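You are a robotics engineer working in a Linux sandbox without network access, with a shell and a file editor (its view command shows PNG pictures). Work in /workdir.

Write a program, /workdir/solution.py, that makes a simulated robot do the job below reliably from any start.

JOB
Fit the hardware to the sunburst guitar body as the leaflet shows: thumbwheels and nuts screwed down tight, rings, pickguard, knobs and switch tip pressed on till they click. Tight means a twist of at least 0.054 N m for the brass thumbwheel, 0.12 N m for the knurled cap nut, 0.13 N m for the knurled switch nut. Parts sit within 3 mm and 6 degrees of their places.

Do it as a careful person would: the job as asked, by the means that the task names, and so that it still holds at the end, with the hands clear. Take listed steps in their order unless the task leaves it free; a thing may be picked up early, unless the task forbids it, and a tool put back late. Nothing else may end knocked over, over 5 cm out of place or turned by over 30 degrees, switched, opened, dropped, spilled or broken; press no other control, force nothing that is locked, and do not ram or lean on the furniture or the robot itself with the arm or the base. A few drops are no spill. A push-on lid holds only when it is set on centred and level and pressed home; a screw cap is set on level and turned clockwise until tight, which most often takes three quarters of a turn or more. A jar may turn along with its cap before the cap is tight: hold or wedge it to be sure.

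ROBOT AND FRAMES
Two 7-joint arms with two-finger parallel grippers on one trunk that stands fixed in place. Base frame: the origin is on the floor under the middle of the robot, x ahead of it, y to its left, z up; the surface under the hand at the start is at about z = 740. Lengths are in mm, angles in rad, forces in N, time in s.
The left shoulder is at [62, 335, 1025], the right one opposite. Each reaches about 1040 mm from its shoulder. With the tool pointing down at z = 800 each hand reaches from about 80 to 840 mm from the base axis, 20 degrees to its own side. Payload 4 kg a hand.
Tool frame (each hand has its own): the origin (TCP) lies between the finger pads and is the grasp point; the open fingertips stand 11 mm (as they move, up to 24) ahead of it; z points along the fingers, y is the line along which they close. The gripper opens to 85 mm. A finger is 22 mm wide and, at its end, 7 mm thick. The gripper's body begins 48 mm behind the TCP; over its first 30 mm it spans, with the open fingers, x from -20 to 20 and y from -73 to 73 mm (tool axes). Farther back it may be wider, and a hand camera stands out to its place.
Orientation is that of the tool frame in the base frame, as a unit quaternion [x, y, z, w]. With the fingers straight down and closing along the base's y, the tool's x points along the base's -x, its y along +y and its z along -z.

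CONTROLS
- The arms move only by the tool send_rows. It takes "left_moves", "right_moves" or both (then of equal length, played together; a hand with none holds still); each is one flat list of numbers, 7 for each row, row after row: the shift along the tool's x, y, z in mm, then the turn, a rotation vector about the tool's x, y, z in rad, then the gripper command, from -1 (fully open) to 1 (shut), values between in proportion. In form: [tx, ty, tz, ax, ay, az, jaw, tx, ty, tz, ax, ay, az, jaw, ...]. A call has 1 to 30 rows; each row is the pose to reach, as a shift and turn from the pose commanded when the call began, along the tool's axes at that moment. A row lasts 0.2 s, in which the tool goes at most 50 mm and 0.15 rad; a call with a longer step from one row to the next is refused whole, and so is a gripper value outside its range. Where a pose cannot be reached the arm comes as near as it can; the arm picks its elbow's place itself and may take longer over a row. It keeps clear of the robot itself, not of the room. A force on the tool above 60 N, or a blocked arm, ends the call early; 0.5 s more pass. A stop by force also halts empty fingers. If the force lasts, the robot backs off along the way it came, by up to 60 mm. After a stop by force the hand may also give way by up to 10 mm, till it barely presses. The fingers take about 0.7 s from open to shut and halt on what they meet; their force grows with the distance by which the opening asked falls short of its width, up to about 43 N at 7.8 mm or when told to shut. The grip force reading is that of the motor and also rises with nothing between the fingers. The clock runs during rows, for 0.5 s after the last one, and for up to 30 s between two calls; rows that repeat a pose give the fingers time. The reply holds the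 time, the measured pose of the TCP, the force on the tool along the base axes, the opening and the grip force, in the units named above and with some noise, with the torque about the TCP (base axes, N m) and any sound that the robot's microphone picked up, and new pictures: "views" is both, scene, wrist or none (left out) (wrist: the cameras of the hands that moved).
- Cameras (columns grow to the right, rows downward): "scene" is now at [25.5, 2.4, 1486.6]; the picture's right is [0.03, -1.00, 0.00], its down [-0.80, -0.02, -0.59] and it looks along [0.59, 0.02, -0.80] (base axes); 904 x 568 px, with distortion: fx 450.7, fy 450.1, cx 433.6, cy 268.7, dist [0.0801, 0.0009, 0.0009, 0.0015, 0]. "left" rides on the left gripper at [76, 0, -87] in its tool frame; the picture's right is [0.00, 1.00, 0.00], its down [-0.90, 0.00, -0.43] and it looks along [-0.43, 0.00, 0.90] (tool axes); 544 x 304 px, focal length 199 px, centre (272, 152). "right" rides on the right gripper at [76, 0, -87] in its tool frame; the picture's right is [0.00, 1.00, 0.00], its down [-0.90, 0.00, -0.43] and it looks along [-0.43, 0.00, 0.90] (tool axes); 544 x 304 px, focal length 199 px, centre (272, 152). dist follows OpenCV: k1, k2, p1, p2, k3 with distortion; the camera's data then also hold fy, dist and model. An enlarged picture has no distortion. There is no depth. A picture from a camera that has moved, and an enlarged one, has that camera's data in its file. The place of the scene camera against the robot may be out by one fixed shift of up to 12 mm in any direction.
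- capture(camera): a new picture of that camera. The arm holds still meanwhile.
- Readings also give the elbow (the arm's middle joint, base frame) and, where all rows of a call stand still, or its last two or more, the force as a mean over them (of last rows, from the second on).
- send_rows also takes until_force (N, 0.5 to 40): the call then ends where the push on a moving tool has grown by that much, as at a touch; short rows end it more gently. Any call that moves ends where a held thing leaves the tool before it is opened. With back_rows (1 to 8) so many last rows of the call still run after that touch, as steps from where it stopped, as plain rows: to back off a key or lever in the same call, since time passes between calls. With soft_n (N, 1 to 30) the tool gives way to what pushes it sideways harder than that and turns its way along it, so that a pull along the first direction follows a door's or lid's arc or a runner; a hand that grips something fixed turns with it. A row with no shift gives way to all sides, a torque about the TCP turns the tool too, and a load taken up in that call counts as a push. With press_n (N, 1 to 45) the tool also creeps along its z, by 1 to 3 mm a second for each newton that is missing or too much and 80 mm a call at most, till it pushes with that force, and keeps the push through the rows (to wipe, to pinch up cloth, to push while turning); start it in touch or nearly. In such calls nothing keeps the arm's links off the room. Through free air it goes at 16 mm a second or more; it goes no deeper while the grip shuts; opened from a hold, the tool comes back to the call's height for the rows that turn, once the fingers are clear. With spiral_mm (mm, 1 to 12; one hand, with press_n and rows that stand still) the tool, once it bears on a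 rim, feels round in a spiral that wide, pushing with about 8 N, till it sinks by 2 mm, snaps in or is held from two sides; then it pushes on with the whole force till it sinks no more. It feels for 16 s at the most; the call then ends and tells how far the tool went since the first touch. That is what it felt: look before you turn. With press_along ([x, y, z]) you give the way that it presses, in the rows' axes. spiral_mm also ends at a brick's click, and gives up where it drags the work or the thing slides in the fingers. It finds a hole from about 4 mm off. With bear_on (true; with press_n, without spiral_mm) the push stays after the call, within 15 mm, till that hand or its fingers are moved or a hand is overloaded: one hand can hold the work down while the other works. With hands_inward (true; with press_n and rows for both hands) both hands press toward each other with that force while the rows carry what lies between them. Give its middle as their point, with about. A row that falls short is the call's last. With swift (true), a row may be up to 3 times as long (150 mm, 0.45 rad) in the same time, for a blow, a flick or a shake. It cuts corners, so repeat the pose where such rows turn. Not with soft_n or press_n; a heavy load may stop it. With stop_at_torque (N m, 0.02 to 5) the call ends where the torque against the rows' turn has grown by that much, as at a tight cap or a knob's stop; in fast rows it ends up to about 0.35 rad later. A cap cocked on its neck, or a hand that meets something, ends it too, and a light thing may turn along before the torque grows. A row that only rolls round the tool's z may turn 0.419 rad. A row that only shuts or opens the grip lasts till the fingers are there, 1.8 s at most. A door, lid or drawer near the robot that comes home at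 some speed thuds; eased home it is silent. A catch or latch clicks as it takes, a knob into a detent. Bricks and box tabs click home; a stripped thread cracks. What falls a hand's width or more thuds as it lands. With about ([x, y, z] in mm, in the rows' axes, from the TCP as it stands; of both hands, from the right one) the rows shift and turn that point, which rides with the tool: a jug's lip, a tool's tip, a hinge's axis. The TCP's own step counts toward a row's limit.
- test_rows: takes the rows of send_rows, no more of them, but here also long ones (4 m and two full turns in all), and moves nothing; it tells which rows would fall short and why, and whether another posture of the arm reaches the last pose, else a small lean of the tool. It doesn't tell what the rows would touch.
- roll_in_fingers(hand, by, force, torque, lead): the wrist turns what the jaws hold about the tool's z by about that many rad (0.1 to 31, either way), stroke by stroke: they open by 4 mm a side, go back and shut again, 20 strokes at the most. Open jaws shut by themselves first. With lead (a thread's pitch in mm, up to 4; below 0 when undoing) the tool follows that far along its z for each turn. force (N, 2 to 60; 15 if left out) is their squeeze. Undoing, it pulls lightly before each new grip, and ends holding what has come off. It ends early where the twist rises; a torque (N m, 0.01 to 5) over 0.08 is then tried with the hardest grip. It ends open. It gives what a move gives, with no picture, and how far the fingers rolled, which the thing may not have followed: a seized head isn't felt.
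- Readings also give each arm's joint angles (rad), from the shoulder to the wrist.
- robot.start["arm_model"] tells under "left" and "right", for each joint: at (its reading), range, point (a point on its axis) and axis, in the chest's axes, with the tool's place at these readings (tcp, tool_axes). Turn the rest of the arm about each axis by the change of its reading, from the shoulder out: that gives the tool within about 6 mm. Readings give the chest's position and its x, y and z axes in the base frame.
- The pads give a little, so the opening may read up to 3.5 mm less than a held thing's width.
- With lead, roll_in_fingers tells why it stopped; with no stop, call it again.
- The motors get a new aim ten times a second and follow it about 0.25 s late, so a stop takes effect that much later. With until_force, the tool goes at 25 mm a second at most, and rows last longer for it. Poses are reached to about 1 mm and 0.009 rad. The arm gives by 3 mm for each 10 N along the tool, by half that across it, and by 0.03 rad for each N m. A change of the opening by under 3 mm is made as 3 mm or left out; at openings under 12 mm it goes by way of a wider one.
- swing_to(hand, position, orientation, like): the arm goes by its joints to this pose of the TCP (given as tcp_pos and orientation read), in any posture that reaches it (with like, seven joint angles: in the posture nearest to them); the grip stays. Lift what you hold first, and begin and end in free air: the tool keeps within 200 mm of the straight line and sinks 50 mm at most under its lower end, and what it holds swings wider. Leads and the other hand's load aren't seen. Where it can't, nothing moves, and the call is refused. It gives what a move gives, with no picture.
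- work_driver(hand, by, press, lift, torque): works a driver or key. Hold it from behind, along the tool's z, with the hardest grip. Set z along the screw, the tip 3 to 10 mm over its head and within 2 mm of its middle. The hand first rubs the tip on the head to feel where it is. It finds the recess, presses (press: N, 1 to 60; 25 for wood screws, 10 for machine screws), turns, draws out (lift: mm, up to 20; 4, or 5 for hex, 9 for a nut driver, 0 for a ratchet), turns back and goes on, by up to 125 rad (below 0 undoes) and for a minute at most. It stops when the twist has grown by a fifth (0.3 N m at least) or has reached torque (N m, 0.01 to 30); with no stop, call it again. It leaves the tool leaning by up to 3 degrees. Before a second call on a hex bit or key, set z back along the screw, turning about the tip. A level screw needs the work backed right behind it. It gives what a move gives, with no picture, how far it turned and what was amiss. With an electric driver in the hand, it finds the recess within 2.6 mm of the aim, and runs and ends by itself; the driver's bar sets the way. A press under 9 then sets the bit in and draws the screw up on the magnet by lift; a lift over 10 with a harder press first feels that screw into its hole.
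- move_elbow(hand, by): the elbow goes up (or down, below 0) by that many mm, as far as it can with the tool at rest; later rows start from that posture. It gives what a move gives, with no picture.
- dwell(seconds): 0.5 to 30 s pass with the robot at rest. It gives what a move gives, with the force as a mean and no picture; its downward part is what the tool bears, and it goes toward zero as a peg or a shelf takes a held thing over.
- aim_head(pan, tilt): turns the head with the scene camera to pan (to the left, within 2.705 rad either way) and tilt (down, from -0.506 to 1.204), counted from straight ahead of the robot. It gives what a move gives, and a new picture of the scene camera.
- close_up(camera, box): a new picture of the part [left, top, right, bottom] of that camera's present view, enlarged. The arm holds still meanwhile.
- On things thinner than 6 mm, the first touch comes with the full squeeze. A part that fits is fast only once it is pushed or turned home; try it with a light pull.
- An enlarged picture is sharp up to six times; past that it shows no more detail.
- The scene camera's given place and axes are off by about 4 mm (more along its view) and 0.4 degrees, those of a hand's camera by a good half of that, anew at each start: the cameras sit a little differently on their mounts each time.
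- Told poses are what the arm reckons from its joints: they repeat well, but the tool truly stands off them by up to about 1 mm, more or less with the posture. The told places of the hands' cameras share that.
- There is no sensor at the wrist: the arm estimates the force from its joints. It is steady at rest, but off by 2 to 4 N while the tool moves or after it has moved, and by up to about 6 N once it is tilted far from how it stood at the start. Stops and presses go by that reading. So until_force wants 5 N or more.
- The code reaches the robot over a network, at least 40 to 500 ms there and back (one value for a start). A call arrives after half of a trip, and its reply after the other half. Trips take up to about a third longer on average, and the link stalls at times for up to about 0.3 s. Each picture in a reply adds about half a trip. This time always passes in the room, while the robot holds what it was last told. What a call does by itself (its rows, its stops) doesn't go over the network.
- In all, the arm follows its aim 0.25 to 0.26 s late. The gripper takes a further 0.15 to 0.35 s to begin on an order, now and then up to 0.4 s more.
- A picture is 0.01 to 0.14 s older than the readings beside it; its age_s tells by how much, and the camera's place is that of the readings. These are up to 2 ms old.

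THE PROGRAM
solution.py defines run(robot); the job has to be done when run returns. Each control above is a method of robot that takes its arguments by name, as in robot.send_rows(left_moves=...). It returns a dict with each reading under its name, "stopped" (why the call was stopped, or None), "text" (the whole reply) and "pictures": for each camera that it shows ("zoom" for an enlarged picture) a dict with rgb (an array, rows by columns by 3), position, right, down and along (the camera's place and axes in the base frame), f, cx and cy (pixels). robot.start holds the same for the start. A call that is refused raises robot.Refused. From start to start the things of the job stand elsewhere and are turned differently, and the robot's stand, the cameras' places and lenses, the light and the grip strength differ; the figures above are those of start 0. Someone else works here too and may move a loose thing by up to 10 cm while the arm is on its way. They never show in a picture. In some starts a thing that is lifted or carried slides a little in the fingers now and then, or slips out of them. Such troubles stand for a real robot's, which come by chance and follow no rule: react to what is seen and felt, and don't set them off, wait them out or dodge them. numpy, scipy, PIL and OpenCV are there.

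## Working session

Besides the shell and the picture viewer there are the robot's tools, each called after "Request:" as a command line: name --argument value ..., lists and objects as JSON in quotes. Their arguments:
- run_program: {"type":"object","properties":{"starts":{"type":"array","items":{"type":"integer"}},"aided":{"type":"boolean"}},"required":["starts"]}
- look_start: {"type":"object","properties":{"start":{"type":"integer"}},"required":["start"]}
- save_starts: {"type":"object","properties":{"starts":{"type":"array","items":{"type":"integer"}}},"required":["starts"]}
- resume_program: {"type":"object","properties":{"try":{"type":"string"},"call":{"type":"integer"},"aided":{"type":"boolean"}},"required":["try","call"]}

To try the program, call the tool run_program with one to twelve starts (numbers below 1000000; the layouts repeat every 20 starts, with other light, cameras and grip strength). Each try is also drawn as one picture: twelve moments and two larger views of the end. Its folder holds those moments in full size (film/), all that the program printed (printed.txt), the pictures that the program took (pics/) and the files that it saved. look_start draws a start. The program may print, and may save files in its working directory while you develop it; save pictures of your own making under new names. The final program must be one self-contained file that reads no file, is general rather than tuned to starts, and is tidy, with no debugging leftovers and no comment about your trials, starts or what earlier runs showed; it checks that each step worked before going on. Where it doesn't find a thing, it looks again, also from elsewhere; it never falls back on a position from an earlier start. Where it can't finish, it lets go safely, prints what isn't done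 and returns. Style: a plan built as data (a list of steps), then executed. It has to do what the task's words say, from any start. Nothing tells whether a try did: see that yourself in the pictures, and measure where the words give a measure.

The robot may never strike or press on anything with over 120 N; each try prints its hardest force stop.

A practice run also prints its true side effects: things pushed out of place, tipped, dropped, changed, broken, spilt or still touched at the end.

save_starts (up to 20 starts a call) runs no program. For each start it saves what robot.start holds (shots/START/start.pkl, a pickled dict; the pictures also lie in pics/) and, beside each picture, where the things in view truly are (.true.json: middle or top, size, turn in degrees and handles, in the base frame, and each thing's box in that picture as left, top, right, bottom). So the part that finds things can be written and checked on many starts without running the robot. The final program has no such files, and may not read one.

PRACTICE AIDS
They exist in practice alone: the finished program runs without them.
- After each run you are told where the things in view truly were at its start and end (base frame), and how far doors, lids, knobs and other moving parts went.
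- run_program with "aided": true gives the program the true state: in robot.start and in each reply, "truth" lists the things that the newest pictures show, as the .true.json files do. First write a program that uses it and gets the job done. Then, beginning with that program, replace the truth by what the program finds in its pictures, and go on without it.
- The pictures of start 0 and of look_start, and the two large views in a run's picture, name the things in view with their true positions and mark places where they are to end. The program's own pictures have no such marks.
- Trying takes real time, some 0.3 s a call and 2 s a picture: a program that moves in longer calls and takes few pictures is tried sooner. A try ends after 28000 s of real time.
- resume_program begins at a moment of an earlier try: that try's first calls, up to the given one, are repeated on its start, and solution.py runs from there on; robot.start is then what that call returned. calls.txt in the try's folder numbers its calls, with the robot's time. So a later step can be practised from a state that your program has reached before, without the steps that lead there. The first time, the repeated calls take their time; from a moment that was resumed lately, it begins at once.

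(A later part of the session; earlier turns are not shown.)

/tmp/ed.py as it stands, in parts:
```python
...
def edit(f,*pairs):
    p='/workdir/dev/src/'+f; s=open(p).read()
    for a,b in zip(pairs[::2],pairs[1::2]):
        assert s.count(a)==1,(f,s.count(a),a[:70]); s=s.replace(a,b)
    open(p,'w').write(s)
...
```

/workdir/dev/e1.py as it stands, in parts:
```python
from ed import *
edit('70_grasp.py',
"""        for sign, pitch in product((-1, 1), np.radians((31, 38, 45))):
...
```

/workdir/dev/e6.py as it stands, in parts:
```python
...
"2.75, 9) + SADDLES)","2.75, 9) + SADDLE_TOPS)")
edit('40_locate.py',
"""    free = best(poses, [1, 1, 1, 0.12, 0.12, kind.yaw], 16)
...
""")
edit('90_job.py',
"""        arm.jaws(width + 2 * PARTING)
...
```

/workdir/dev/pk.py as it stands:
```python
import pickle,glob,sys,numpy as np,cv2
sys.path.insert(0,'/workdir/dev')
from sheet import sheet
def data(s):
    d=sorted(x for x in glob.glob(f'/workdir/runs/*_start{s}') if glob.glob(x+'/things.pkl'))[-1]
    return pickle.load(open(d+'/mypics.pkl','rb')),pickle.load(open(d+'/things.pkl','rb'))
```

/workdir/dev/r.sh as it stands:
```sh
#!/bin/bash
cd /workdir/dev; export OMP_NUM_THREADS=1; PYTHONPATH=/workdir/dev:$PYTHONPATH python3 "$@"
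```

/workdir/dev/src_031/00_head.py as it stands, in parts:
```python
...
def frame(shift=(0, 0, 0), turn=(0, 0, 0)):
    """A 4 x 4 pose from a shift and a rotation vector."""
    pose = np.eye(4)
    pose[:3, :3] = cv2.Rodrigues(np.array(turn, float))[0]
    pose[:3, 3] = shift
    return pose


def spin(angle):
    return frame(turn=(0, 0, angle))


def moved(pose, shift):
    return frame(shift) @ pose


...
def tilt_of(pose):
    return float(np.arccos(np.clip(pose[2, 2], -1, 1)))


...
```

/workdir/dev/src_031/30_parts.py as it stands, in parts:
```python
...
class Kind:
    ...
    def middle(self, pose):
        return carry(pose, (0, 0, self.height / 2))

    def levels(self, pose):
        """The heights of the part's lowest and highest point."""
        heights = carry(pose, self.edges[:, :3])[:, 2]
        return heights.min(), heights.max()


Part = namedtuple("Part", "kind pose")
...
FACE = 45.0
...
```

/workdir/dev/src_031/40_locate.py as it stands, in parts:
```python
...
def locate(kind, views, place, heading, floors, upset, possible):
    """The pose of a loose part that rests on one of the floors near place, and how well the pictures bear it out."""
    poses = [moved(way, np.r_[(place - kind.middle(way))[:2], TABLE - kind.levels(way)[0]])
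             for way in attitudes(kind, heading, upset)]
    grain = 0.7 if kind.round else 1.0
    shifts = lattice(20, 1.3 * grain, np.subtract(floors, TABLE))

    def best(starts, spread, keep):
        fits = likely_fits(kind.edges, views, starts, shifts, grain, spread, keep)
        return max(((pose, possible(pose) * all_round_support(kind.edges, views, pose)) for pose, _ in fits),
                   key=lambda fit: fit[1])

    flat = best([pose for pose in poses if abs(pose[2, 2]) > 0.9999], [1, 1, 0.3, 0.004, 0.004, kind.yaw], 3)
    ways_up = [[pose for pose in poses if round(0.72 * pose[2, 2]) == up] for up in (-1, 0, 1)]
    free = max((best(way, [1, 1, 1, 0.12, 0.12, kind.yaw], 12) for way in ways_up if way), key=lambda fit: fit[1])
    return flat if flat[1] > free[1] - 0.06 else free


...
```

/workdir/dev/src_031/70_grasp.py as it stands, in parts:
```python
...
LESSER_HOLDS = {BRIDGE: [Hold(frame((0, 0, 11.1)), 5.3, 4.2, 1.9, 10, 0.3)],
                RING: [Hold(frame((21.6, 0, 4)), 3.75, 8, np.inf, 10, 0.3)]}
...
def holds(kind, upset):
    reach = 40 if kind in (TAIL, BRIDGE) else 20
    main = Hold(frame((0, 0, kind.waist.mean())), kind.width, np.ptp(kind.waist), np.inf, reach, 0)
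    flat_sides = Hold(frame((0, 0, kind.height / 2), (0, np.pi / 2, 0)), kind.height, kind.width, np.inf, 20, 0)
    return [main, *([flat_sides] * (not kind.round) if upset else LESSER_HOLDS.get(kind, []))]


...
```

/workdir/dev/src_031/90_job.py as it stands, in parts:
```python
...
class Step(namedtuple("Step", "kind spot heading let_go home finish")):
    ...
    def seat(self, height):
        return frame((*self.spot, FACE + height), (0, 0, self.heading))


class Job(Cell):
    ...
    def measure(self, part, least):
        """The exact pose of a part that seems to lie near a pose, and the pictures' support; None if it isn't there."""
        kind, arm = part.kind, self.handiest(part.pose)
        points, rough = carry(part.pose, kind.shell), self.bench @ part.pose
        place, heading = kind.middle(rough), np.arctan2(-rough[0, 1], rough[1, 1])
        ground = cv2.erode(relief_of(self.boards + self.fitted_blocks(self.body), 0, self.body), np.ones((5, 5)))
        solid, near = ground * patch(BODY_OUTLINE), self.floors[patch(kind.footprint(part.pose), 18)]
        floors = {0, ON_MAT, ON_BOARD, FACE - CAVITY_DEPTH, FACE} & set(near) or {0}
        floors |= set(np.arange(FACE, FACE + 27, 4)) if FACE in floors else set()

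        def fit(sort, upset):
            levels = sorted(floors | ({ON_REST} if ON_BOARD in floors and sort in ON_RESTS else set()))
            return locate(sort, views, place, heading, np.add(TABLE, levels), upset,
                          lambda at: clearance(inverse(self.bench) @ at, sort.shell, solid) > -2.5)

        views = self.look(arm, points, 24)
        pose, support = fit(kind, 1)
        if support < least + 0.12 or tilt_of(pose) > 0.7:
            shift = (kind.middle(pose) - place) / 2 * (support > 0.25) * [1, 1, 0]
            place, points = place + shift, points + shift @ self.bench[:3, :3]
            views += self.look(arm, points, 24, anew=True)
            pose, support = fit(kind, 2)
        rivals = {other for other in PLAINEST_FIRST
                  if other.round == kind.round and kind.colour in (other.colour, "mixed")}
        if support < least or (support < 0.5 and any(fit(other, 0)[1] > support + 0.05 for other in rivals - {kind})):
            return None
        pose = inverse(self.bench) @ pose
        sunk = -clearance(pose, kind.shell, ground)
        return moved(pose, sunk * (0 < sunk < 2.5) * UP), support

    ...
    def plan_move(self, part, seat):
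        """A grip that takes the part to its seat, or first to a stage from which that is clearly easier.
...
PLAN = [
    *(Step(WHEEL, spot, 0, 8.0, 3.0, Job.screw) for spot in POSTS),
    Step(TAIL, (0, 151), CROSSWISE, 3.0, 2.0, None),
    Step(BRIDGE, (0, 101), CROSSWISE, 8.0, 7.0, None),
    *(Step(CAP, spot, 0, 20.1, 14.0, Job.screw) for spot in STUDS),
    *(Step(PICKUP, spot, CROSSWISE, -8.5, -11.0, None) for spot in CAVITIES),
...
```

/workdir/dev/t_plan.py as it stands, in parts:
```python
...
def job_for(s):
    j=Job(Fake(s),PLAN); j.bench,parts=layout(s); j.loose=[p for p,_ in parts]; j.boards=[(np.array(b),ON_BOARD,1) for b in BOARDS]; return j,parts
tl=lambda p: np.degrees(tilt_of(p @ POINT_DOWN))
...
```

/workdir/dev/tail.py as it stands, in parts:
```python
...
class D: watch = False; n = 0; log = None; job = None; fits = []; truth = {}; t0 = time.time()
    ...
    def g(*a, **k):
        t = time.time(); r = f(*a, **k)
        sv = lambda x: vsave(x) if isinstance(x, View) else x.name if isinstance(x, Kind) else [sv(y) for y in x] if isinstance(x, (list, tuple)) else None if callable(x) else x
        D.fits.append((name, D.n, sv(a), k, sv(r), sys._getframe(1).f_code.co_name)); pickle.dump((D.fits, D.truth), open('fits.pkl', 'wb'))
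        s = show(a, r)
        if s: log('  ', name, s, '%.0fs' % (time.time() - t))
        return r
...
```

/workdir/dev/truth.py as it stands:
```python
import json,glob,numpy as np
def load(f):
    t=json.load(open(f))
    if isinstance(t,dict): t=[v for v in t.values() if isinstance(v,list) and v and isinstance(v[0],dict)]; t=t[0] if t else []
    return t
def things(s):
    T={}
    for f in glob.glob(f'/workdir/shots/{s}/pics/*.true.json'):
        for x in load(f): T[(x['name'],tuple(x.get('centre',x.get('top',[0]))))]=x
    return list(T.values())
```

```bash
cd /workdir/dev; cat v29.py; echo ------; cat v29b.py; echo ------; cat t_reg.py; echo -----; cat mk_drop.py; echo ----; cat tail.py
```

```text
from runview import *
R=Run('031_start29'); rows=[]
for n in (245,335):
    for N,a,k,r in R.get('locate',n)[:1]:
        kind,views=a[0],a[1]; pose=r[0]; row=[]
        for v in views:
            im=over(v,kind.edges,pose,2); raw=cv2.resize(v.rgb[:,:,::-1],None,fx=2,fy=2,interpolation=cv2.INTER_CUBIC)
            row.append(np.vstack(crop(v,[raw,im],carry(pose,kind.shell),70,250)))
        rows.append(np.hstack(row)); print(n,a[2:5],pose[:3,2],r[1])
cv2.imwrite('/workdir/dev/v.png',np.vstack(rows))
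------
from runview import *
import time
R=Run('031_start29')
N,a,k,r=R.get('locate',245)[0]
kind,views,place,heading,floors,upset=a[:6]
poses=[moved(way,np.r_[(place-kind.middle(way))[:2],TABLE-kind.levels(way)[0]]) for way in attitudes(kind,heading,upset)]
shifts=lattice(20,1.3*0.7,np.subtract(floors,TABLE))
for up in (-1,0,1):
    P=[p for p in poses if round(0.72*p[2,2])==up]
    scores=sum(scan(kind.edges,v,P,shifts,0.7) for v in views); o=np.argsort(-scores.max(1))[:30]
    print('class',up,len(P))
    for rank,i in enumerate(o):
        st=moved(P[i],shifts[scores[i].argmax()]); p,s=settle(kind.edges,views,st,[1,1,1,.12,.12,kind.yaw]); ar=all_round_support(kind.edges,views,p)
        if rank<4 or ar>0.36: print(rank,'%.2f'%scores[i].max(),st[:3,2],kind.middle(st),'->',p[:3,2],kind.middle(p),'%.2f %.2f'%(s,ar))
------
from runview import *
import time
i=0; T=0; N=0
for d in sorted(glob.glob('/workdir/runs/026_start*')):
    R=Run(d.split('/')[-1]); seen=set()
    for f in R.fits:
        if f[0]!='locate' or f[2][5]==0: continue
        k=KIND[f[2][0]]
        if not (k.round or k is BRIDGE) or (f[4][1]<0.3) or d.endswith(('27','32')) and f[1]>230: continue
        i+=1
        if i%int(sys.argv[2])!=int(sys.argv[1]): continue
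        a=R.un(f[2]); t0=time.time(); p,s=locate(k,a[1],np.array(a[2]),a[3],np.array(a[4]),a[5],lambda p:1); T+=time.time()-t0; N+=1
        q=np.array(f[4][0])
        if np.linalg.norm(k.middle(p)-k.middle(q))>1.2 or abs(tilt_of(p)-tilt_of(q))>0.15 or s<f[4][1]-0.05: print(d[-2:],f[1],k.name,'was t%.0f %.2f now t%.0f %.2f'%(np.degrees(tilt_of(q)),f[4][1],np.degrees(tilt_of(p)),s),k.middle(p)-k.middle(q),flush=True)
print(N,T/N)
-----
# usage: mk_drop.py "0:0,1u,2 3:6,7" [seed] -> s_drop.py ; each start only places those steps, the first carry of each is dropped (u: tilted)
import sys,pickle
tab={}
for item in sys.argv[1].split():
    s,steps=item.split(':')
    st=pickle.load(open(f'/workdir/shots/{s}/start.pkl','rb'))
    tab[tuple(round(v) for v in st['left_tcp_pos'])]=[(int(x.rstrip('un')),x[-1]) for x in steps.split(',') if x]
open('/workdir/dev/s_drop.py','w').write('''def DEV_SETUP(robot):
    global PATIENCE
    PATIENCE = 330
    tab = %r
    first = min(tab.items(), key=lambda kv: np.linalg.norm(np.subtract(kv[0], robot.start['left_tcp_pos'])))[1]
    PLAN[:] = [PLAN[i] for i, _ in first] + [s for i, s in enumerate(PLAN) if i not in dict(first)]
    rng = np.random.default_rng(int(abs(robot.start['left_tcp_pos'][0]) * 10) + %s); D.drop = None; D.armed = False; D.count = 0
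    go, pick, play, inspect = Job.carry_out, Job.pick, Arm.play, Job.inspect
    def limited(self, step):
        if D.count >= len(first) or self.link.state['t'] > 950: raise Trouble('dev limit')
        D.mode = first[D.count][1]; D.count += 1; D.armed = D.mode != 'n'; t = self.link.state['t']
        try: go(self, step); log('RESULT ok', step.kind.name, D.mode, round(self.link.state['t'] - t))
        except Trouble: log('RESULT FAILED', step.kind.name, D.mode); self.recover()
    def picked(self, part, support, grip):
        pick(self, part, support, grip); arm = grip.arm
        if D.armed and D.mode == 'u':
            D.armed = False; relief = self.reliefs()[1]; step = self.todo[0]
            for _ in range(300):
                a = np.array([*step.spot, 0.0]); b = part.pose[:3, 3] * [1, 1, 0]; p = a + (b - a) * rng.uniform(0, 0.9) ** 2 + [*rng.uniform(-30, 30, 2), 0]
                p[2] = read_chart(self.floors, p) + rng.uniform(45, 75); p = carry(self.bench, p)
                out = unit((p - arm.shoulder) * [1, 1, 0]); goal = arm.posed(p, rng.uniform(-2, 2), unit(spin(rng.uniform(-1.5, 1.5))[:3, :3] @ out * 2.2 - UP))
                held = goal @ arm.load.pose
                if np.isfinite(arm.strain(goal)) and tilt_of(held) > 1.0 and (part.kind.round or abs(held[2, 1]) < 0.2) and self.headroom(arm, [goal], relief)[0] > 8:
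                    self.travel(arm, goal); w = arm.load.width; arm.load = None; arm.jaws(w + 14)
                    raise Trouble('DEV upset drop near %%s' %% carry(inverse(self.bench), p).round())
            D.armed = True
        if D.armed: D.drop, D.armed = self.link.state['t'] + rng.uniform(1, 11), False
    def dropping(self, poses, **o):
        t = self.link.state['t']
        if self.load and D.drop is not None and t + 0.2 * len(poses) + 0.5 > D.drop:
            k = int(np.clip((D.drop - t) / 0.2, 0, len(poses) - 3)); w = self.load.width; self.load = D.drop = None
            self.send([(*s[:3, 3], *turn_of(s), 0 if i < k else w + 10) for i, s in enumerate(inverse(self.pose) @ np.array(poses))])
            raise Trouble('DEV drop near %%s' %% carry(inverse(D.job.bench), poses[min(k + 3, len(poses) - 1)][:3, 3]).round())
        return play(self, poses, **o)
    def inspected(self, step):
        return self.body @ step.seat(step.home) if step.kind is BRIDGE or inspect(self, step) is not None else None
    Job.carry_out, Job.pick, Arm.play, Job.inspect = limited, picked, dropping, inspected
    PLAN[:] = [s._replace(finish=None) for s in PLAN]
''' % (tab, sys.argv[2] if len(sys.argv)>2 else 0))
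----


# ======================================================================== DEV ONLY
import os, pickle, sys, time, traceback
np.set_printoptions(precision=2, suppress=True, linewidth=220)
class D: watch = False; n = 0; log = None; job = None; fits = []; truth = {}; t0 = time.time()
def log(*a):
    D.log.write('[%d %.0fs] ' % (D.n, D.job.link.state['t'] if D.job else 0) + ' '.join(('%.2f' % x if isinstance(x, (float, np.floating)) else str(x)) for x in a) + '\n'); D.log.flush()
def brief(p): return '%s t%.0f' % (p[:3, 3].round(1), np.degrees(tilt_of(p)))
_call = Link.call
def call(self, control, **a):
    D.n += 1; r = _call(self, control, **a)
    for p in (r.get('pictures') or {}).values(): p['n'] = D.n
    for t in r.get('truth') or []:
        if 'centre' in t: D.truth.setdefault(D.n, []).append(t)
    h = next((k[:-6] for k in a if k.endswith('_moves')), None)
    odd = [l[:150] for l in r['text'].split('\n') if l.startswith(('heard', 'stopped')) or 'reach' in l or 'spiral' in l or 'touch' in l]
    opts = {k: v for k, v in a.items() if not k.endswith('_moves')}
    if h and D.watch and len(a[h + '_moves']) == 28 * 7 and not opts:
        q = getattr(self.robot, 'capture')(camera=h); D.n += 1; tcp = np.array(r[h + '_tcp_pos'])
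        T = [t for t in q.get('truth') or [] if 'centre' in t and t['size'][1] < 22 and np.hypot(*(tcp - t['centre'])[:2]) < 8]
        log('    stroke', tcp, [(t['centre'], t['yaw']) for t in T][:1])
    odd = [l.replace('stopped in row', 'stop').replace('(right hand)', '').replace('(left hand)', '').replace('tool went since the first touch', '').replace('out of reach, approached as far as the arm can', 'OOR')[:(130 if 'reach' in l else 60)] for l in odd]
    if h and (odd or set(opts) - {'until_force'} or opts.get('until_force') == 7 or opts.get('until_force', 0) > 20): log('   ', h[0], '%s%s' % ((list(opts)[0][:5], list(opts.values())[0]) if opts else ('', '')), np.array(r[h + '_tcp_pos']), 'F', r[h + '_ft_force'], 'w', r[h + '_gripper_width'], 'el', round(r[h + '_elbow'][2]), odd or '')
    return r
Link.call = call
_vinit = View.__init__
def vinit(self, picture, *a, **k): _vinit(self, picture, *a, **k); self.n = picture.get('n', 0)
View.__init__ = vinit
def vsave(v): return dict(n=v.n, f=v.f, centre=v.centre, told=v.told, camera=v.camera)
def wrapfit(name, show):
    f = globals()[name]
    def g(*a, **k):
        t = time.time(); r = f(*a, **k)
        sv = lambda x: vsave(x) if isinstance(x, View) else x.name if isinstance(x, Kind) else [sv(y) for y in x] if isinstance(x, (list, tuple)) else None if callable(x) else x
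        D.fits.append((name, D.n, sv(a), k, sv(r), sys._getframe(1).f_code.co_name)); pickle.dump((D.fits, D.truth), open('fits.pkl', 'wb'))
        s = show(a, r)
        if s: log('  ', name, s, '%.0fs' % (time.time() - t))
        return r
    globals()[name] = g
_search = search
def search(*a, **k):
    who = sys._getframe(1).f_code.co_name; r = _search(*a, **k)
    if who in ('pick', 'sight_seat', 'inspect', 'find_body', 'follow_body'):
        D.fits.append(('search', D.n, [a[0].astype('f4'), [vsave(v) for v in a[1]], a[2]], k, r, who))
        g = a[2][len(a[2]) // 2 if who == 'follow_body' else 0]; log('  ', who, 'shift', (r[0] - g)[:3, 3], 'turn', np.degrees(turn_of(inverse(g) @ r[0])).round(1), 'sup', r[1])
    return r
wrapfit('locate', lambda a, r: '%s %s off %s sup %.2f' % (a[0].name, brief(r[0]), (a[0].middle(r[0]) - a[2]).round(0), r[1]))
wrapfit('refit_held', lambda a, r: 'd %s turn %s sup %.2f' % ((inverse(a[2]) @ r[0])[:3, 3], np.degrees(turn_of(inverse(a[2]) @ r[0])).round(1), r[1]))
wrapfit('calibrate', lambda a, r: 'mount %s %s body %s %.1f sup %.2f' % (r[0][:3, 3], (1e3 * turn_of(r[0])).round(0), r[1][:3, 3], 1e3 * turn_of(r[1])[2], r[2]))
wrapfit('spot_parts', lambda a, r: ' '.join('%s%s' % (p.kind.name.replace('switch ', '')[:5], p.pose[:2, 3].round().astype(int)) for p in r))
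_plan = Job.plan_move
def plan_move(self, part, seat):
    t = time.time(); g, d = _plan(self, part, seat); tl = lambda p: np.degrees(tilt_of(p @ POINT_DOWN))
    log('   plan', 'direct' if d is None else 'RELAY ' + brief(g.goal), g.arm.name, 'cost', g.cost, 'w %.0f/%.0f' % (g.width, g.play), 'tips', carry(g.grasp, (0, 0, fingertips(g.width))).round(1), 'pitch %.0f pick tilt %.0f' % (tl(g.grasp), tl(g.pick)), '%.0fs' % (time.time() - t)); return g, d
Job.plan_move = plan_move
_tinit = Trouble.__init__
def tinit(self, *a): _tinit(self, *a); log('!! TROUBLE', str(a[0])[:200])
Trouble.__init__ = tinit
_carry_out = Job.carry_out
def carry_out(self, step):
    log('STEP', step.kind.name, step.spot, 'real %.0f' % (time.time() - D.t0))
    pickle.dump(dict(n=D.n, bench=self.bench, body=self.body, bis=self.bench_in_scene, mounts=[a.mount for a in self.arms], loose=[(k.name, p) for k, p in self.loose]), open('state%02d.pkl' % len(self.fitted), 'wb'))
    _carry_out(self, step)
Job.carry_out = carry_out
_jinit = Job.__init__
def jinit(self, robot, plan): _jinit(self, robot, plan); D.job = self
Job.__init__ = jinit
_run = run
def run(robot):
    D.log = open('log.txt', 'w')
    try:
        DEV_SETUP(robot); _run(robot); log('END left', len(D.job.todo), 'real %.0f' % (time.time() - D.t0))
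    except Exception:
        log(traceback.format_exc()); print(traceback.format_exc()[-400:])
    pickle.dump((D.fits, D.truth), open('fits.pkl', 'wb'))
```

```bash
cd /workdir/dev; grep -n -A40 "STEP cap nut" ../runs/031_start29/log.txt | cut -c1-190 | sed -n 1,90p; ./r.sh v29b.py
```

```text
42:[208 585s] STEP cap nut (-41, 151) real 1000
43-[215 596s]    locate cap nut [ 343.9 -373.7  744.1] t35 off [ 1. -0.  3.] sup 0.65 3s
44-[215 596s]    plan direct left cost 0.87 w 16/4 tips [0.  4.9 4.2] pitch 6 pick tilt 29 2s
45-[220 612s]    pick shift [ 1.51 -0.59 -0.17] turn [ 0.1 -0.   0. ] sup 0.60
46-[226 627s]     l  [486.4  37.4 870.9] F [-1.2, 0.0, 1.0] w 0.00 el 1342 ['stop 13 : the held thing left the tool; the commanded pose i']
47-[226 627s] !! TROUBLE the cap nut slipped from the fingers
48-[233 640s]    follow_body shift [-0.05  0.06  0.27] turn [-0.  -0.   0.2] sup 0.74
49-[236 645s]    spot_parts cap n[-25  56] 1s
50-[241 656s]    locate cap nut [487.5   6.8 775. ] t20 off [10. -1.  1.] sup 0.46 6s
51-[245 669s]    locate cap nut [487.6  -0.6 776. ] t17 off [ 5. -4.  2.] sup 0.43 13s
52-[245 669s]    locate switch washer [483.9  -2.3 774.1] t0 off [ 1. -7. -5.] sup 0.19 0s
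53-[245 669s]    locate switch nut [487.1   6.2 774. ] t0 off [ 5.  1. -3.] sup 0.31 0s
54-[245 669s]    plan direct left cost 1.05 w 16/2 tips [0.  4.6 3. ] pitch 12 pick tilt 6 5s
55-[248 693s]    pick shift [ 1.3   0.3  -0.06] turn [-0.  0.  0.] sup 0.39
56-[257 709s]    sight_seat shift [ 0.6   0.72 -0.94] turn [ 0. -0.  0.] sup 0.57
57-[258 709s]    refit_held d [-0.05  0.61 -0.  ] turn [-0. -0. -0.] sup 0.33 0s
58-[263 718s]     l until7 [467.   94.  836.2] F [0.1, 0.4, -0.2] w 18.00 el 1265 ['stop 5 : the force on the tool changed by as much as was ask']
59-[264 730s]     l press9 [472.2 102.8 829.7] F [-0.8, -0.2, 0.0] w 17.60 el 1265 ['the left : [5.0, 8.8, -6.0]', 'stop 8 : it sank and bears again, or is held from two sides;']
60-[270 738s]    sight_seat shift [ 0.21 -0.59 -0.31] turn [-0. -0. -0.] sup 0.52
61-[271 738s]    refit_held d [ 0.01  0.18 -0.  ] turn [ 0. -0. -0.] sup 0.35 0s
62-[276 747s]     l until7 [466.7  94.  834.3] F [0.6, -1.6, -0.4] w 17.60 el 1268 ['stop 6 : the force on the tool changed by as much as was ask']
63-[277 762s]     l press9 [477.9 108.3 825.1] F [0.9, -0.2, 1.7] w 17.60 el 1264 ['the left : [11.1, 14.4, -9.2]', 'stop 8 : it sank and bears again, or is held from two sides;']
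64-[283 770s]    sight_seat shift [ 0.19  0.02 -0.28] turn [ 0. -0. -0.] sup 0.60
65-[284 770s]    refit_held d [-0.09 -0.25 -0.  ] turn [-0. -0. -0.] sup 0.37 0s
66-[289 779s]     l until7 [467.3  93.4 834.1] F [-0.4, -1.5, 0.6] w 17.60 el 1274 ['stop 6 : the force on the tool changed by as much as was ask']
67-[290 790s]     l press9 [474.6  98.3 828.9] F [0.3, -0.4, -0.5] w 12.00 el 1272 ['the left : [7.2, 4.9, -5.1]', 'stop 8 : it sank and bears again, or is held from two sides;']
68-[292 794s] !! TROUBLE the cap nut could not be brought onto its seat
69-[295 798s]    refit_held d [0.34 2.01 0.  ] turn [ 0.  0. -0.] sup 0.33 0s
70-[297 804s]     l until6 [489.    0.9 804.3] F [-0.2, -1.4, -0.5] w 12.00 el 1244 ['stop 14 : the force on the tool changed by as much as was as']
71-[307 824s]    follow_body shift [-1.07 -0.42  0.28] turn [-0. -0.  0.] sup 0.72
72-[311 829s]    inspect shift [-3.47  1.57 -1.4 ] turn [ 0.1 -0.1  0. ] sup 0.23
73-[315 833s]    follow_body shift [-0.06  0.12  0.15] turn [-0. -0. -0.] sup 0.74
74-[319 840s]    inspect shift [ 2.8   3.16 -1.9 ] turn [0.1 0.  0. ] sup 0.23
75-[323 844s]    locate cap nut [464.1 100.3 809.2] t91 off [ 4.  7. -2.] sup 0.16 6s
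76-[327 857s]    locate cap nut [458.  99. 785.] t0 off [ -2.  -1. -20.] sup 0.00 11s
77-[331 872s]    locate cap nut [485.5  10.3 782.9] t87 off [-0.  3.  1.] sup 0.55 6s
78-[335 885s]    locate cap nut [491.5   5.3 781.8] t90 off [-2.  1. -0.] sup 0.59 11s
79-[335 885s] !! TROUBLE no way to take hold of the cap nut
80-[342 928s]    follow_body shift [-0.03  0.2   0.04] turn [-0. -0. -0.] sup 0.77
81-[346 933s]    inspect shift [ 1.69  3.65 -0.15] turn [-0.1 -0.1 -0. ] sup 0.23
82-[350 938s]    follow_body shift [ 0.05 -0.42  0.39] turn [-0. -0. -0.] sup 0.78
--
96:[418 1158s] STEP cap nut (41, 151) real 2001
97-[422 1163s]    locate cap nut [491.5   5.6 781.1] t91 off [ 0.  0. -1.] sup 0.50 7s
98-[426 1177s]    locate cap nut [491.3   5.6 781.5] t91 off [-0.  0. -1.] sup 0.50 18s
99-[426 1177s]    locate switch washer [487.4  -1.3 784.9] t0 off [ 2. -5.  4.] sup 0.13 0s
100-[426 1177s]    locate switch nut [485.1   5.3 775.2] t6 off [-0.  1. -4.] sup 0.30 0s
101-[426 1177s] !! TROUBLE no way to take hold of the cap nut
102-[433 1220s]    follow_body shift [-0.39 -0.32  0.14] turn [-0.  -0.   0.2] sup 0.77
103-[437 1224s]    locate cap nut [491.2   5.5 780.7] t90 off [-0.  0. -1.] sup 0.66 7s
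104-[441 1238s]    locate cap nut [491.2   5.3 780.8] t91 off [-0. -0. -1.] sup 0.61 13s
105-[441 1238s] !! TROUBLE no way to take hold of the cap nut
106-[448 1281s]    follow_body shift [-0.09 -0.3  -0.48] turn [-0.   0.  -0.1] sup 0.73
107-[452 1286s]    locate cap nut [491.    5.6 781.3] t90 off [-0.  0. -1.] sup 0.57 7s
108-[456 1300s]    locate cap nut [491.2   5.6 781.4] t90 off [ 0. -0. -1.] sup 0.56 16s
109-[456 1300s] !! TROUBLE no way to take hold of the cap nut
110-[463 1342s]    follow_body shift [0.24 0.25 0.18] turn [-0.  -0.   0.1] sup 0.77
111-[467 1347s]    locate cap nut [491.2   5.3 780.9] t90 off [ 0. -0. -1.] sup 0.62 7s
112-[471 1361s]    locate cap nut [491.1   5.4 781. ] t90 off [-0.  0. -1.] sup 0.60 14s
113-[471 1361s] !! TROUBLE no way to take hold of the cap nut
114-[478 1404s]    follow_body shift [-0.07  0.11 -0.16] turn [-0.   0.  -0.1] sup 0.75
115-[482 1408s]    locate cap nut [491.2   5.6 781.1] t89 off [ 0.  0. -1.] sup 0.57 8s
116-[486 1422s]    locate cap nut [491.2   5.6 780.9] t90 off [ 0.  0. -1.] sup 0.54 14s
117-[486 1422s] !! TROUBLE no way to take hold of the cap nut
118-[493 1465s]    follow_body shift [0.02 0.04 0.25] turn [-0.  -0.   0.1] sup 0.77
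119-[497 1469s]    locate cap nut [491.6   5.4 781.6] t89 off [ 0. -0. -0.] sup 0.72 7s
120-[501 1483s]    locate cap nut [491.4   5.3 781.6] t90 off [-0.  0. -1.] sup 0.57 11s
121-[501 1483s] !! TROUBLE no way to take hold of the cap nut
122-[508 1526s]    follow_body shift [-0.03  0.13 -0.06] turn [-0.   0.  -0.1] sup 0.75
123-[512 1531s]    locate cap nut [491.3   5.3 781.9] t89 off [ 0. -0. -0.] sup 0.56 6s
124-[516 1544s]    locate cap nut [491.3   5.3 781.3] t90 off [-0. -0. -1.] sup 0.58 13s
125-[516 1544s] !! TROUBLE no way to take hold of the cap nut
126-[523 1586s]    follow_body shift [-0.18 -0.04  0.15] turn [-0.  -0.   0.1] sup 0.78
127-[527 1591s]    locate cap nut [491.3   5.1 781. ] t90 off [ 0. -0. -1.] sup 0.74 6s
128-[531 1604s]    locate cap nut [491.4   4.9 781.3] t91 off [ 0. -0. -1.] sup 0.61 13s
129-[531 1604s] !! TROUBLE no way to take hold of the cap nut
130-[538 1647s]    follow_body shift [ 0.02 -0.01  0.32] turn [-0.   0.  -0.1] sup 0.75
131-[542 1652s]    locate cap nut [491.3   5.2 781.6] t89 off [ 0.  0. -0.] sup 0.65 6s
132-[546 1665s]    locate cap nut [491.3   5.2 781.3] t90 off [-0.  0. -1.] sup 0.57 12s
133-[546 1665s] !! TROUBLE no way to take hold of the cap nut
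134-[553 1707s]    follow_body shift [-0.01 -0.17  0.2 ] turn [-0.  -0.   0.1] sup 0.77
135-[557 1712s]    locate cap nut [483.4  10.  780.9] t88 off [-1.  1. -1.] sup 0.44 6s
136-[561 1726s]    locate cap nut [491.1   5.4 781.5] t89 off [ 0. -0. -1.] sup 0.57 14s
class -1 36
0 1.37 [ 0.37  0.6  -0.71] [489.89   6.   782.8 ] -> [ 0.4   0.65 -0.65] [489.71   6.65 782.91] 0.41 0.30
1 1.36 [-0.25  0.43 -0.87] [488.98   6.   782.42] -> [-0.2   0.46 -0.87] [489.11   6.08 782.23] 0.41 0.31
2 1.36 [ 0.13  0.7  -0.71] [487.16   6.91 782.8 ] -> [ 0.14  0.7  -0.7 ] [487.04   6.95 782.88] 0.39 0.30
3 1.31 [ 0.    0.5  -0.87] [489.89   6.   782.42] -> [-0.07  0.55 -0.83] [489.59   6.39 782.57] 0.39 0.32
10 1.26 [ 0.25  0.43 -0.87] [488.07   6.   782.42] -> [ 0.26  0.52 -0.82] [488.31   6.57 783.28] 0.42 0.36
14 1.23 [ 0.   -0.26 -0.97] [488.07   6.   781.46] -> [-0.08 -0.26 -0.96] [488.     6.02 781.07] 0.43 0.37
26 1.11 [ 0.   -0.5  -0.87] [487.16   1.45 782.42] -> [-0.06 -0.5  -0.86] [486.65   1.82 781.7 ] 0.43 0.37
class 0 112
0 1.50 [0.61 0.75 0.26] [489.89   6.   783.33] -> [0.61 0.75 0.24] [489.41   6.32 783.24] 0.39 0.28
1 1.47 [ 0.38  0.78 -0.5 ] [489.89   6.91 783.16] -> [ 0.31  0.79 -0.53] [489.26   7.11 782.83] 0.43 0.33
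2 1.42 [-0.79  0.56  0.26] [488.07   6.   783.32] -> [-0.8   0.57  0.18] [488.33   5.74 783.11] 0.40 0.34
3 1.41 [0.59 0.63 0.5 ] [489.89   6.   783.97] -> [0.6  0.64 0.47] [489.75   6.55 784.26] 0.36 0.28
10 1.36 [ 0.86 -0.44 -0.26] [488.07   6.   782.91] -> [ 0.84 -0.46 -0.28] [487.84   5.6  782.89] 0.44 0.36
14 1.33 [-0.87  0.5   0.  ] [486.25   1.45 782.05] -> [-0.83  0.56  0.  ] [486.76   1.54 781.59] 0.69 0.55
29 1.21 [-0.26 -0.97  0.  ] [487.16   1.45 782.05] -> [-0.28 -0.96  0.03] [486.73   1.6  782.01] 0.48 0.39
class 1 36
0 1.50 [0.43 0.25 0.87] [489.89   6.91 783.22] -> [0.45 0.27 0.85] [489.73   6.86 782.29] 0.38 0.30
1 1.48 [ 0.   -0.26  0.97] [488.07   5.09 781.88] -> [ 0.02 -0.3   0.95] [487.88   4.99 781.72] 0.45 0.38
2 1.44 [0.22 0.13 0.97] [489.89   6.91 781.88] -> [0.28 0.17 0.95] [489.62   7.01 782.1 ] 0.38 0.28
3 1.44 [0.56 0.43 0.71] [488.98   6.   783.93] -> [0.54 0.4  0.74] [488.94   6.05 783.31] 0.38 0.27
7 1.40 [ 0.   -0.5   0.87] [488.07   5.09 783.22] -> [ 0.03 -0.52  0.85] [487.78   5.45 782.53] 0.43 0.36
8 1.40 [0.   0.26 0.97] [487.16   1.45 781.88] -> [-0.03  0.3   0.95] [487.45   1.2  781.71] 0.51 0.43
10 1.39 [0. 0. 1.] [488.07   3.27 780.  ] -> [-0.03 -0.05  1.  ] [487.71   3.5  779.4 ] 0.46 0.40
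17 1.34 [-0.22  0.13  0.97] [488.07   1.45 781.88] -> [-0.18  0.17  0.97] [487.8    1.44 781.39] 0.46 0.38
24 1.24 [ 0.26 -0.66  0.71] [487.16   5.09 783.93] -> [ 0.26 -0.68  0.68] [487.44   5.51 783.32] 0.44 0.37
```

```bash
cd /workdir/dev; cat t_tip.py; echo ------; cat runview.py; ls ../runs/031_start29 | head -40
```

```text
from t_plan import *
rng=np.random.default_rng(int(sys.argv[2]) if len(sys.argv)>2 else 0)
for s in map(int,sys.argv[1].split(',')):
    j,parts=job_for(s); j.loose=[]
    j.fitted=[Part(st.kind,st.seat(st.home)) for st in PLAN[:-1]]; step=PLAN[-1]; k=TIP
    j.on_rests=[p for p,t in parts if p.kind in ON_RESTS]
    for trial in range(3):
        p=spin(rng.uniform(0,6.28))@frame(turn=(0,np.radians(86),0)); at=np.array([rng.uniform(-140,150),rng.uniform(-400,-245),8])
        if trial==0: p=spin(rng.uniform(-.5,.5))@frame(turn=(0,np.radians(86),0)); at=np.array([142,-268,8])
        if read_chart(j.reliefs((8,9))[0],at)>9: continue
        p=moved(p,np.r_[(at-k.middle(p))[:2],at[2]-k.levels(p)[0]]); out=''
        for hop in range(3):
            t0=time.time()
            try: g,d=j.plan_move(Part(k,p),step.seat(step.let_go))
            except Trouble: out+=' FAIL'; break
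            out+=' | %s c%.1f pick %.0f rel %.0f tilt %.0f %s %.0fs'%(g.arm.name[0],g.cost,tl(g.pick),tl(g.goal@g.grasp),np.degrees(tilt_of(g.goal)),'direct' if d is None else d[:3,3].round(),time.time()-t0)
            if d is None: break
            p=d
        print(s,at.round(),'head %.0f'%np.degrees(np.arctan2(p[1,2],p[0,2])),out,flush=True)
------
from load import *
import json
KIND={k.name:k for k in PLAINEST_FIRST}
class Run:
    def __init__(s,name):
        s.d=sorted(glob.glob(f'/workdir/runs/*{name}'))[-1]; s.fits,s.truth=pickle.load(open(s.d+'/fits.pkl','rb'))
    def rgb(s,n):
        N=[int(l.split()[0]) for l in open(s.d+'/calls.txt') if 'close_up' in l]; F=sorted(glob.glob(s.d+'/pics/*_zoom.png'),key=lambda f:int(f.split('/')[-1].split('_')[0])); N=N[len(N)-len(F):]
        n-=sum(int(l[1:].split()[0])<n for l in open(s.d+'/log.txt') if 'was refused' in l)
        f=F[N.index(n)]; return cv2.imread(f)[:,:,::-1].copy()
    def view(s,v):
        V=View.__new__(View); V.__dict__.update(v); V.rgb=s.rgb(v['n']); V.smooth=cv2.GaussianBlur(20*np.sqrt(V.rgb.astype(np.float32)+8),(0,0),0.8); return V
    def un(s,x):
        if isinstance(x,dict) and 'told' in x: return s.view(x)
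        if isinstance(x,str): return KIND.get(x,x)
        if isinstance(x,list): return [s.un(y) for y in x]
        return x
    def get(s,name,n=None,who=None):
        return [(f[1],s.un(f[2]),f[3],s.un(f[4])) for f in s.fits if f[0]==name and (n is None or f[1]==n) and (who is None or f[5]==who)]
    def state(s,i): return pickle.load(open(f'{s.d}/state{i:02d}.pkl','rb'))
def crop(view,ims,pts,m=60,size=420):
    c=view.project(pts); lo=c.min(0)-m; hi=c.max(0)+m; mid=(lo+hi)/2; h=max(hi-lo)/2
    out=[]
    for im in ims:
        k=im.shape[1]/view.rgb.shape[1]; z=size/(2*h*k); M=np.float32([[z,0,size/2-z*k*mid[0]],[0,z,size/2-z*k*mid[1]]]); out.append(cv2.warpAffine(im,M,(size,size),flags=cv2.INTER_AREA))
    return out
calls.txt
film
film.png
fits.pkl
log.txt
pics
printed.txt
solution.py
state00.pkl
state01.pkl
state02.pkl
state03.pkl
state04.pkl
state05.pkl
```

```bash
cd /workdir/dev; cat t_plan.py | head -40; python3 - <<'E'
from ed import *
edit('40_locate.py',
'''    free = max((best(way, [1, 1, 1, 0.12, 0.12, kind.yaw], 12) for way in ways_up if way), key=lambda fit: fit[1])
''','''    keep = 36 if kind.round and upset == 2 else 12
    free = max((best(way, [1, 1, 1, 0.12, 0.12, kind.yaw], keep) for way in ways_up if way), key=lambda fit: fit[1])
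''')
edit('90_job.py','''        if support < least + 0.12 or tilt_of(pose) > 0.7:
''','''        if support < least + (0.26 if FACE in floors else 0.12) or tilt_of(pose) > 0.7:
''')
edit('70_grasp.py','''    return [main, *([flat_sides] * (not kind.round) if upset else LESSER_HOLDS.get(kind, []))]
''','''    return [main, *([flat_sides] if upset else LESSER_HOLDS.get(kind, []))]
''')
E
```

```text
from load import *
from truth import things
import time
KN={'chrome pickup':PICKUP,'saddle bridge':BRIDGE,'tailpiece bar':TAIL,'switch washer':WASHER,'pickup ring':RING,'black pickguard':GUARD,'brass thumbwheel':WHEEL,'knurled cap nut':CAP,'gold volume knob':GOLD,'black tone knob':BLACK,'knurled switch nut':NUT,'amber switch tip':TIP}
class Fake:
    def __init__(s,n): s.start=pickle.load(open(f'/workdir/shots/{n}/start.pkl','rb'))
def layout(s):
    T=things(s); w=[t for t in T if t['name']=='switch washer'][0]; body=frame(np.array(w['centre'])-[7,-275,16]); parts=[]
    for t in T:
        k=KN.get(t['name'])
        if not k: continue
        c=carry(inverse(body),t['centre']); tilt=t.get('tilt',0)
        p=frame((c[0],c[1],0),(0,0,np.radians(t['yaw']+(90 if k is GUARD else 0))))
        p[2,3]=max(0,c[2]-k.height/2); p[2,3]=min([0,3,8,15.3,p[2,3]+1.1],key=lambda f:abs(f-p[2,3]))
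        parts.append((Part(k,p),tilt))
    return body,parts
def job_for(s):
    j=Job(Fake(s),PLAN); j.bench,parts=layout(s); j.loose=[p for p,_ in parts]; j.boards=[(np.array(b),ON_BOARD,1) for b in BOARDS]; return j,parts
tl=lambda p: np.degrees(tilt_of(p @ POINT_DOWN))
def trial(j,part,step):
    out=[]
    for _ in range(3):
        try: g,d=j.plan_move(part,step.seat(step.let_go))
        except Trouble: return out+['FAIL'],9
        out.append('%s c%.2f w%.0f p%.0f pitch%.0f tilt%.0f z%.1f'%(g.arm.name[0],g.cost,g.width,g.play,tl(g.grasp),tl(g.pick),carry(g.grasp,(0,0,fingertips(g.width)))[2]))
        if d is None: return out,g.cost+len(out)-1
        part=Part(part.kind,d)
    return out+['LOOP'],9
if __name__=='__main__':
  for s in map(int,sys.argv[1].split(',')):
    j,parts=job_for(s); t0=time.time()
    for step in PLAN:
        c=[(p,t) for p,t in parts if p.kind is step.kind and any(p is q for q in j.loose)]
        if c:
            part,tilt=c[0]; j.loose=[q for q in j.loose if q is not part]
            out,cost=trial(j,part,step)
            if cost>0.75: print(s,step.kind.name,part.pose[:3,3].round(),'tilt',tilt,out)
        j.fitted.append(Part(step.kind,step.seat(step.home)))
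    print(s,'done %.0fs'%(time.time()-t0),flush=True)
```

```bash
cd /workdir/dev; cat > t_cav.py <<'E'
from t_plan import *
rng=np.random.default_rng(int(sys.argv[1]))
j,parts=job_for(9)
for idx in map(int,sys.argv[2].split(',')):
    step=PLAN[idx]; k=step.kind
    j.fitted=[Part(st.kind,st.seat(st.home)) for st in PLAN[:idx]]; j.loose=[]; j.on_rests=[]
    for trial in range(5):
        where=['cav','cav','cav','neck','face'][trial]
        if idx>5 and where=='cav': where='board'
        p=spin(rng.uniform(0,6.28))@frame(turn=(0,np.radians(90),0))
        at={'cav':np.array([rng.uniform(-24,24),46.9+rng.uniform(-8,8),34]),'neck':np.array([rng.uniform(-16,16),-125+rng.uniform(-22,22),34]),'face':np.array([rng.uniform(60,90),rng.uniform(-60,60),45]),'board':np.array([rng.uniform(-100,100),rng.uniform(-380,-260),8])}[where]
        p=moved(p,np.r_[(at-k.middle(p))[:2],at[2]-k.levels(p)[0]]); out=''
        for hop in range(3):
            t0=time.time()
            try: g,d=j.plan_move(Part(k,p),step.seat(step.let_go))
            except Trouble: out+=' FAIL %.0fs'%(time.time()-t0); break
            out+=' | %s c%.1f w%.0f pick %.0f rel %.0f tilt %.0f %s %.0fs'%(g.arm.name[0],g.cost,g.width,tl(g.pick),tl(g.goal@g.grasp),np.degrees(tilt_of(g.goal)),'direct' if d is None else 't%.0f'%np.degrees(tilt_of(d)),time.time()-t0)
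            if d is None: break
            p=d
        print(k.name,where,at.round(),out,flush=True)
E
cat r.sh; cat load.py | head; (timeout 550 ./r.sh t_cav.py 0 4,0 > a.txt 2>&1 &  timeout 550 ./r.sh t_cav.py 1 11,15,16 > b.txt 2>&1; wait); cat a.txt b.txt
```

```text
#!/bin/bash
cd /workdir/dev; export OMP_NUM_THREADS=1; PYTHONPATH=/workdir/dev:$PYTHONPATH python3 "$@"
import glob,sys,os
sys.path.insert(0,'/workdir/dev')
from pk import *
def _src(pats):
    for f in sorted(glob.glob('/workdir/dev/src/*.py')):
        exec(compile(open(f).read(),f,'exec'),globals())
_src(None)
np.set_printoptions(precision=2,suppress=True,linewidth=200)
def mk(p,mount=np.eye(4)): return View(p,p.get('tool'),mount)
def over(view,edges,pose,scale=1.5,col=(0,255,0),im=None):
cap nut cav [-11.  40.  34.]  | r c0.7 w12 pick 0 rel 0 tilt 90 t90 17s | r c1.9 w16 pick 45 rel 45 tilt 0 direct 6s
cap nut cav [15. 39. 34.]  | r c0.6 w12 pick 0 rel 0 tilt 90 t90 11s | r c1.9 w16 pick 45 rel 45 tilt 0 direct 6s
cap nut cav [-4. 39. 34.]  | r c2.1 w16 pick 45 rel 45 tilt 0 direct 7s
cap nut neck [   6. -130.   34.]  | r c2.3 w16 pick 35 rel 55 tilt 0 direct 7s
cap nut face [70. 11. 45.]  | r c0.1 w12 pick 0 rel 0 tilt 90 t90 8s | r c1.9 w16 pick 45 rel 45 tilt 0 direct 5s
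thumbwheel cav [-13.  49.  34.]  | l c3.3 w4 pick 0 rel 40 tilt 50 t0 12s | r c0.9 w18 pick 0 rel 0 tilt 0 direct 2s
thumbwheel cav [-17.  46.  34.]  | r c3.3 w18 pick 52 rel 14 tilt 26 t0 12s | r c0.9 w18 pick 0 rel 0 tilt 0 direct 2s
thumbwheel cav [-10.  50.  34.]  | r c3.4 w4 pick 0 rel 40 tilt 50 t0 12s | r c0.9 w18 pick 0 rel 0 tilt 0 direct 2s
thumbwheel neck [  -2. -120.   34.]  | l c4.0 w18 pick 25 rel 65 tilt 0 direct 9s
thumbwheel face [81. 52. 45.]  | r c3.5 w18 pick 25 rel 65 tilt 0 direct 8s
black knob board [ -18. -314.    8.]  | l c2.4 w25 pick 47 rel 45 tilt 0 direct 7s
black knob board [ -73. -332.    8.]  | r c1.8 w25 pick 45 rel 45 tilt 0 direct 5s
black knob board [  45. -315.    8.]  | r c1.8 w25 pick 45 rel 45 tilt 0 direct 6s
black knob neck [   1. -142.   34.]  | r c0.1 w14 pick 0 rel 0 tilt 90 t90 6s | l c1.9 w25 pick 45 rel 45 tilt 0 direct 5s
black knob face [86. 11. 45.]  | r c0.1 w14 pick 0 rel 0 tilt 90 t90 6s | l c1.9 w25 pick 45 rel 45 tilt 0 direct 6s
switch nut board [ -62. -284.    8.]  | l c2.5 w18 pick 45 rel 45 tilt 0 direct 8s
switch nut board [ -99. -303.    8.]  | l c2.5 w18 pick 45 rel 45 tilt 0 direct 8s
switch nut board [ -70. -322.    8.]  | r c2.5 w18 pick 45 rel 45 tilt 0 direct 7s
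switch nut neck [ -15. -117.   34.]  | l c3.8 w6 pick 0 rel 40 tilt 50 t0 10s | r c0.5 w18 pick 0 rel 0 tilt 0 direct 1s
switch nut face [ 85. -40.  45.]  | l c2.5 w18 pick 45 rel 45 tilt 0 direct 7s
switch tip board [  27. -334.    8.]  | r c2.1 w12 pick 45 rel 45 tilt 0 direct 7s
switch tip board [   9. -356.    8.]  | r c2.1 w12 pick 45 rel 45 tilt 0 direct 5s
switch tip board [ -74. -335.    8.]  | r c2.1 w12 pick 45 rel 45 tilt 0 direct 6s
switch tip neck [   3. -110.   34.]  | r c0.7 w17 pick 0 rel 0 tilt 90 t90 14s | r c2.1 w12 pick 45 rel 45 tilt 0 direct 6s
switch tip face [77. 57. 45.]  | l c2.4 w12 pick 35 rel 55 tilt 0 direct 6s
```

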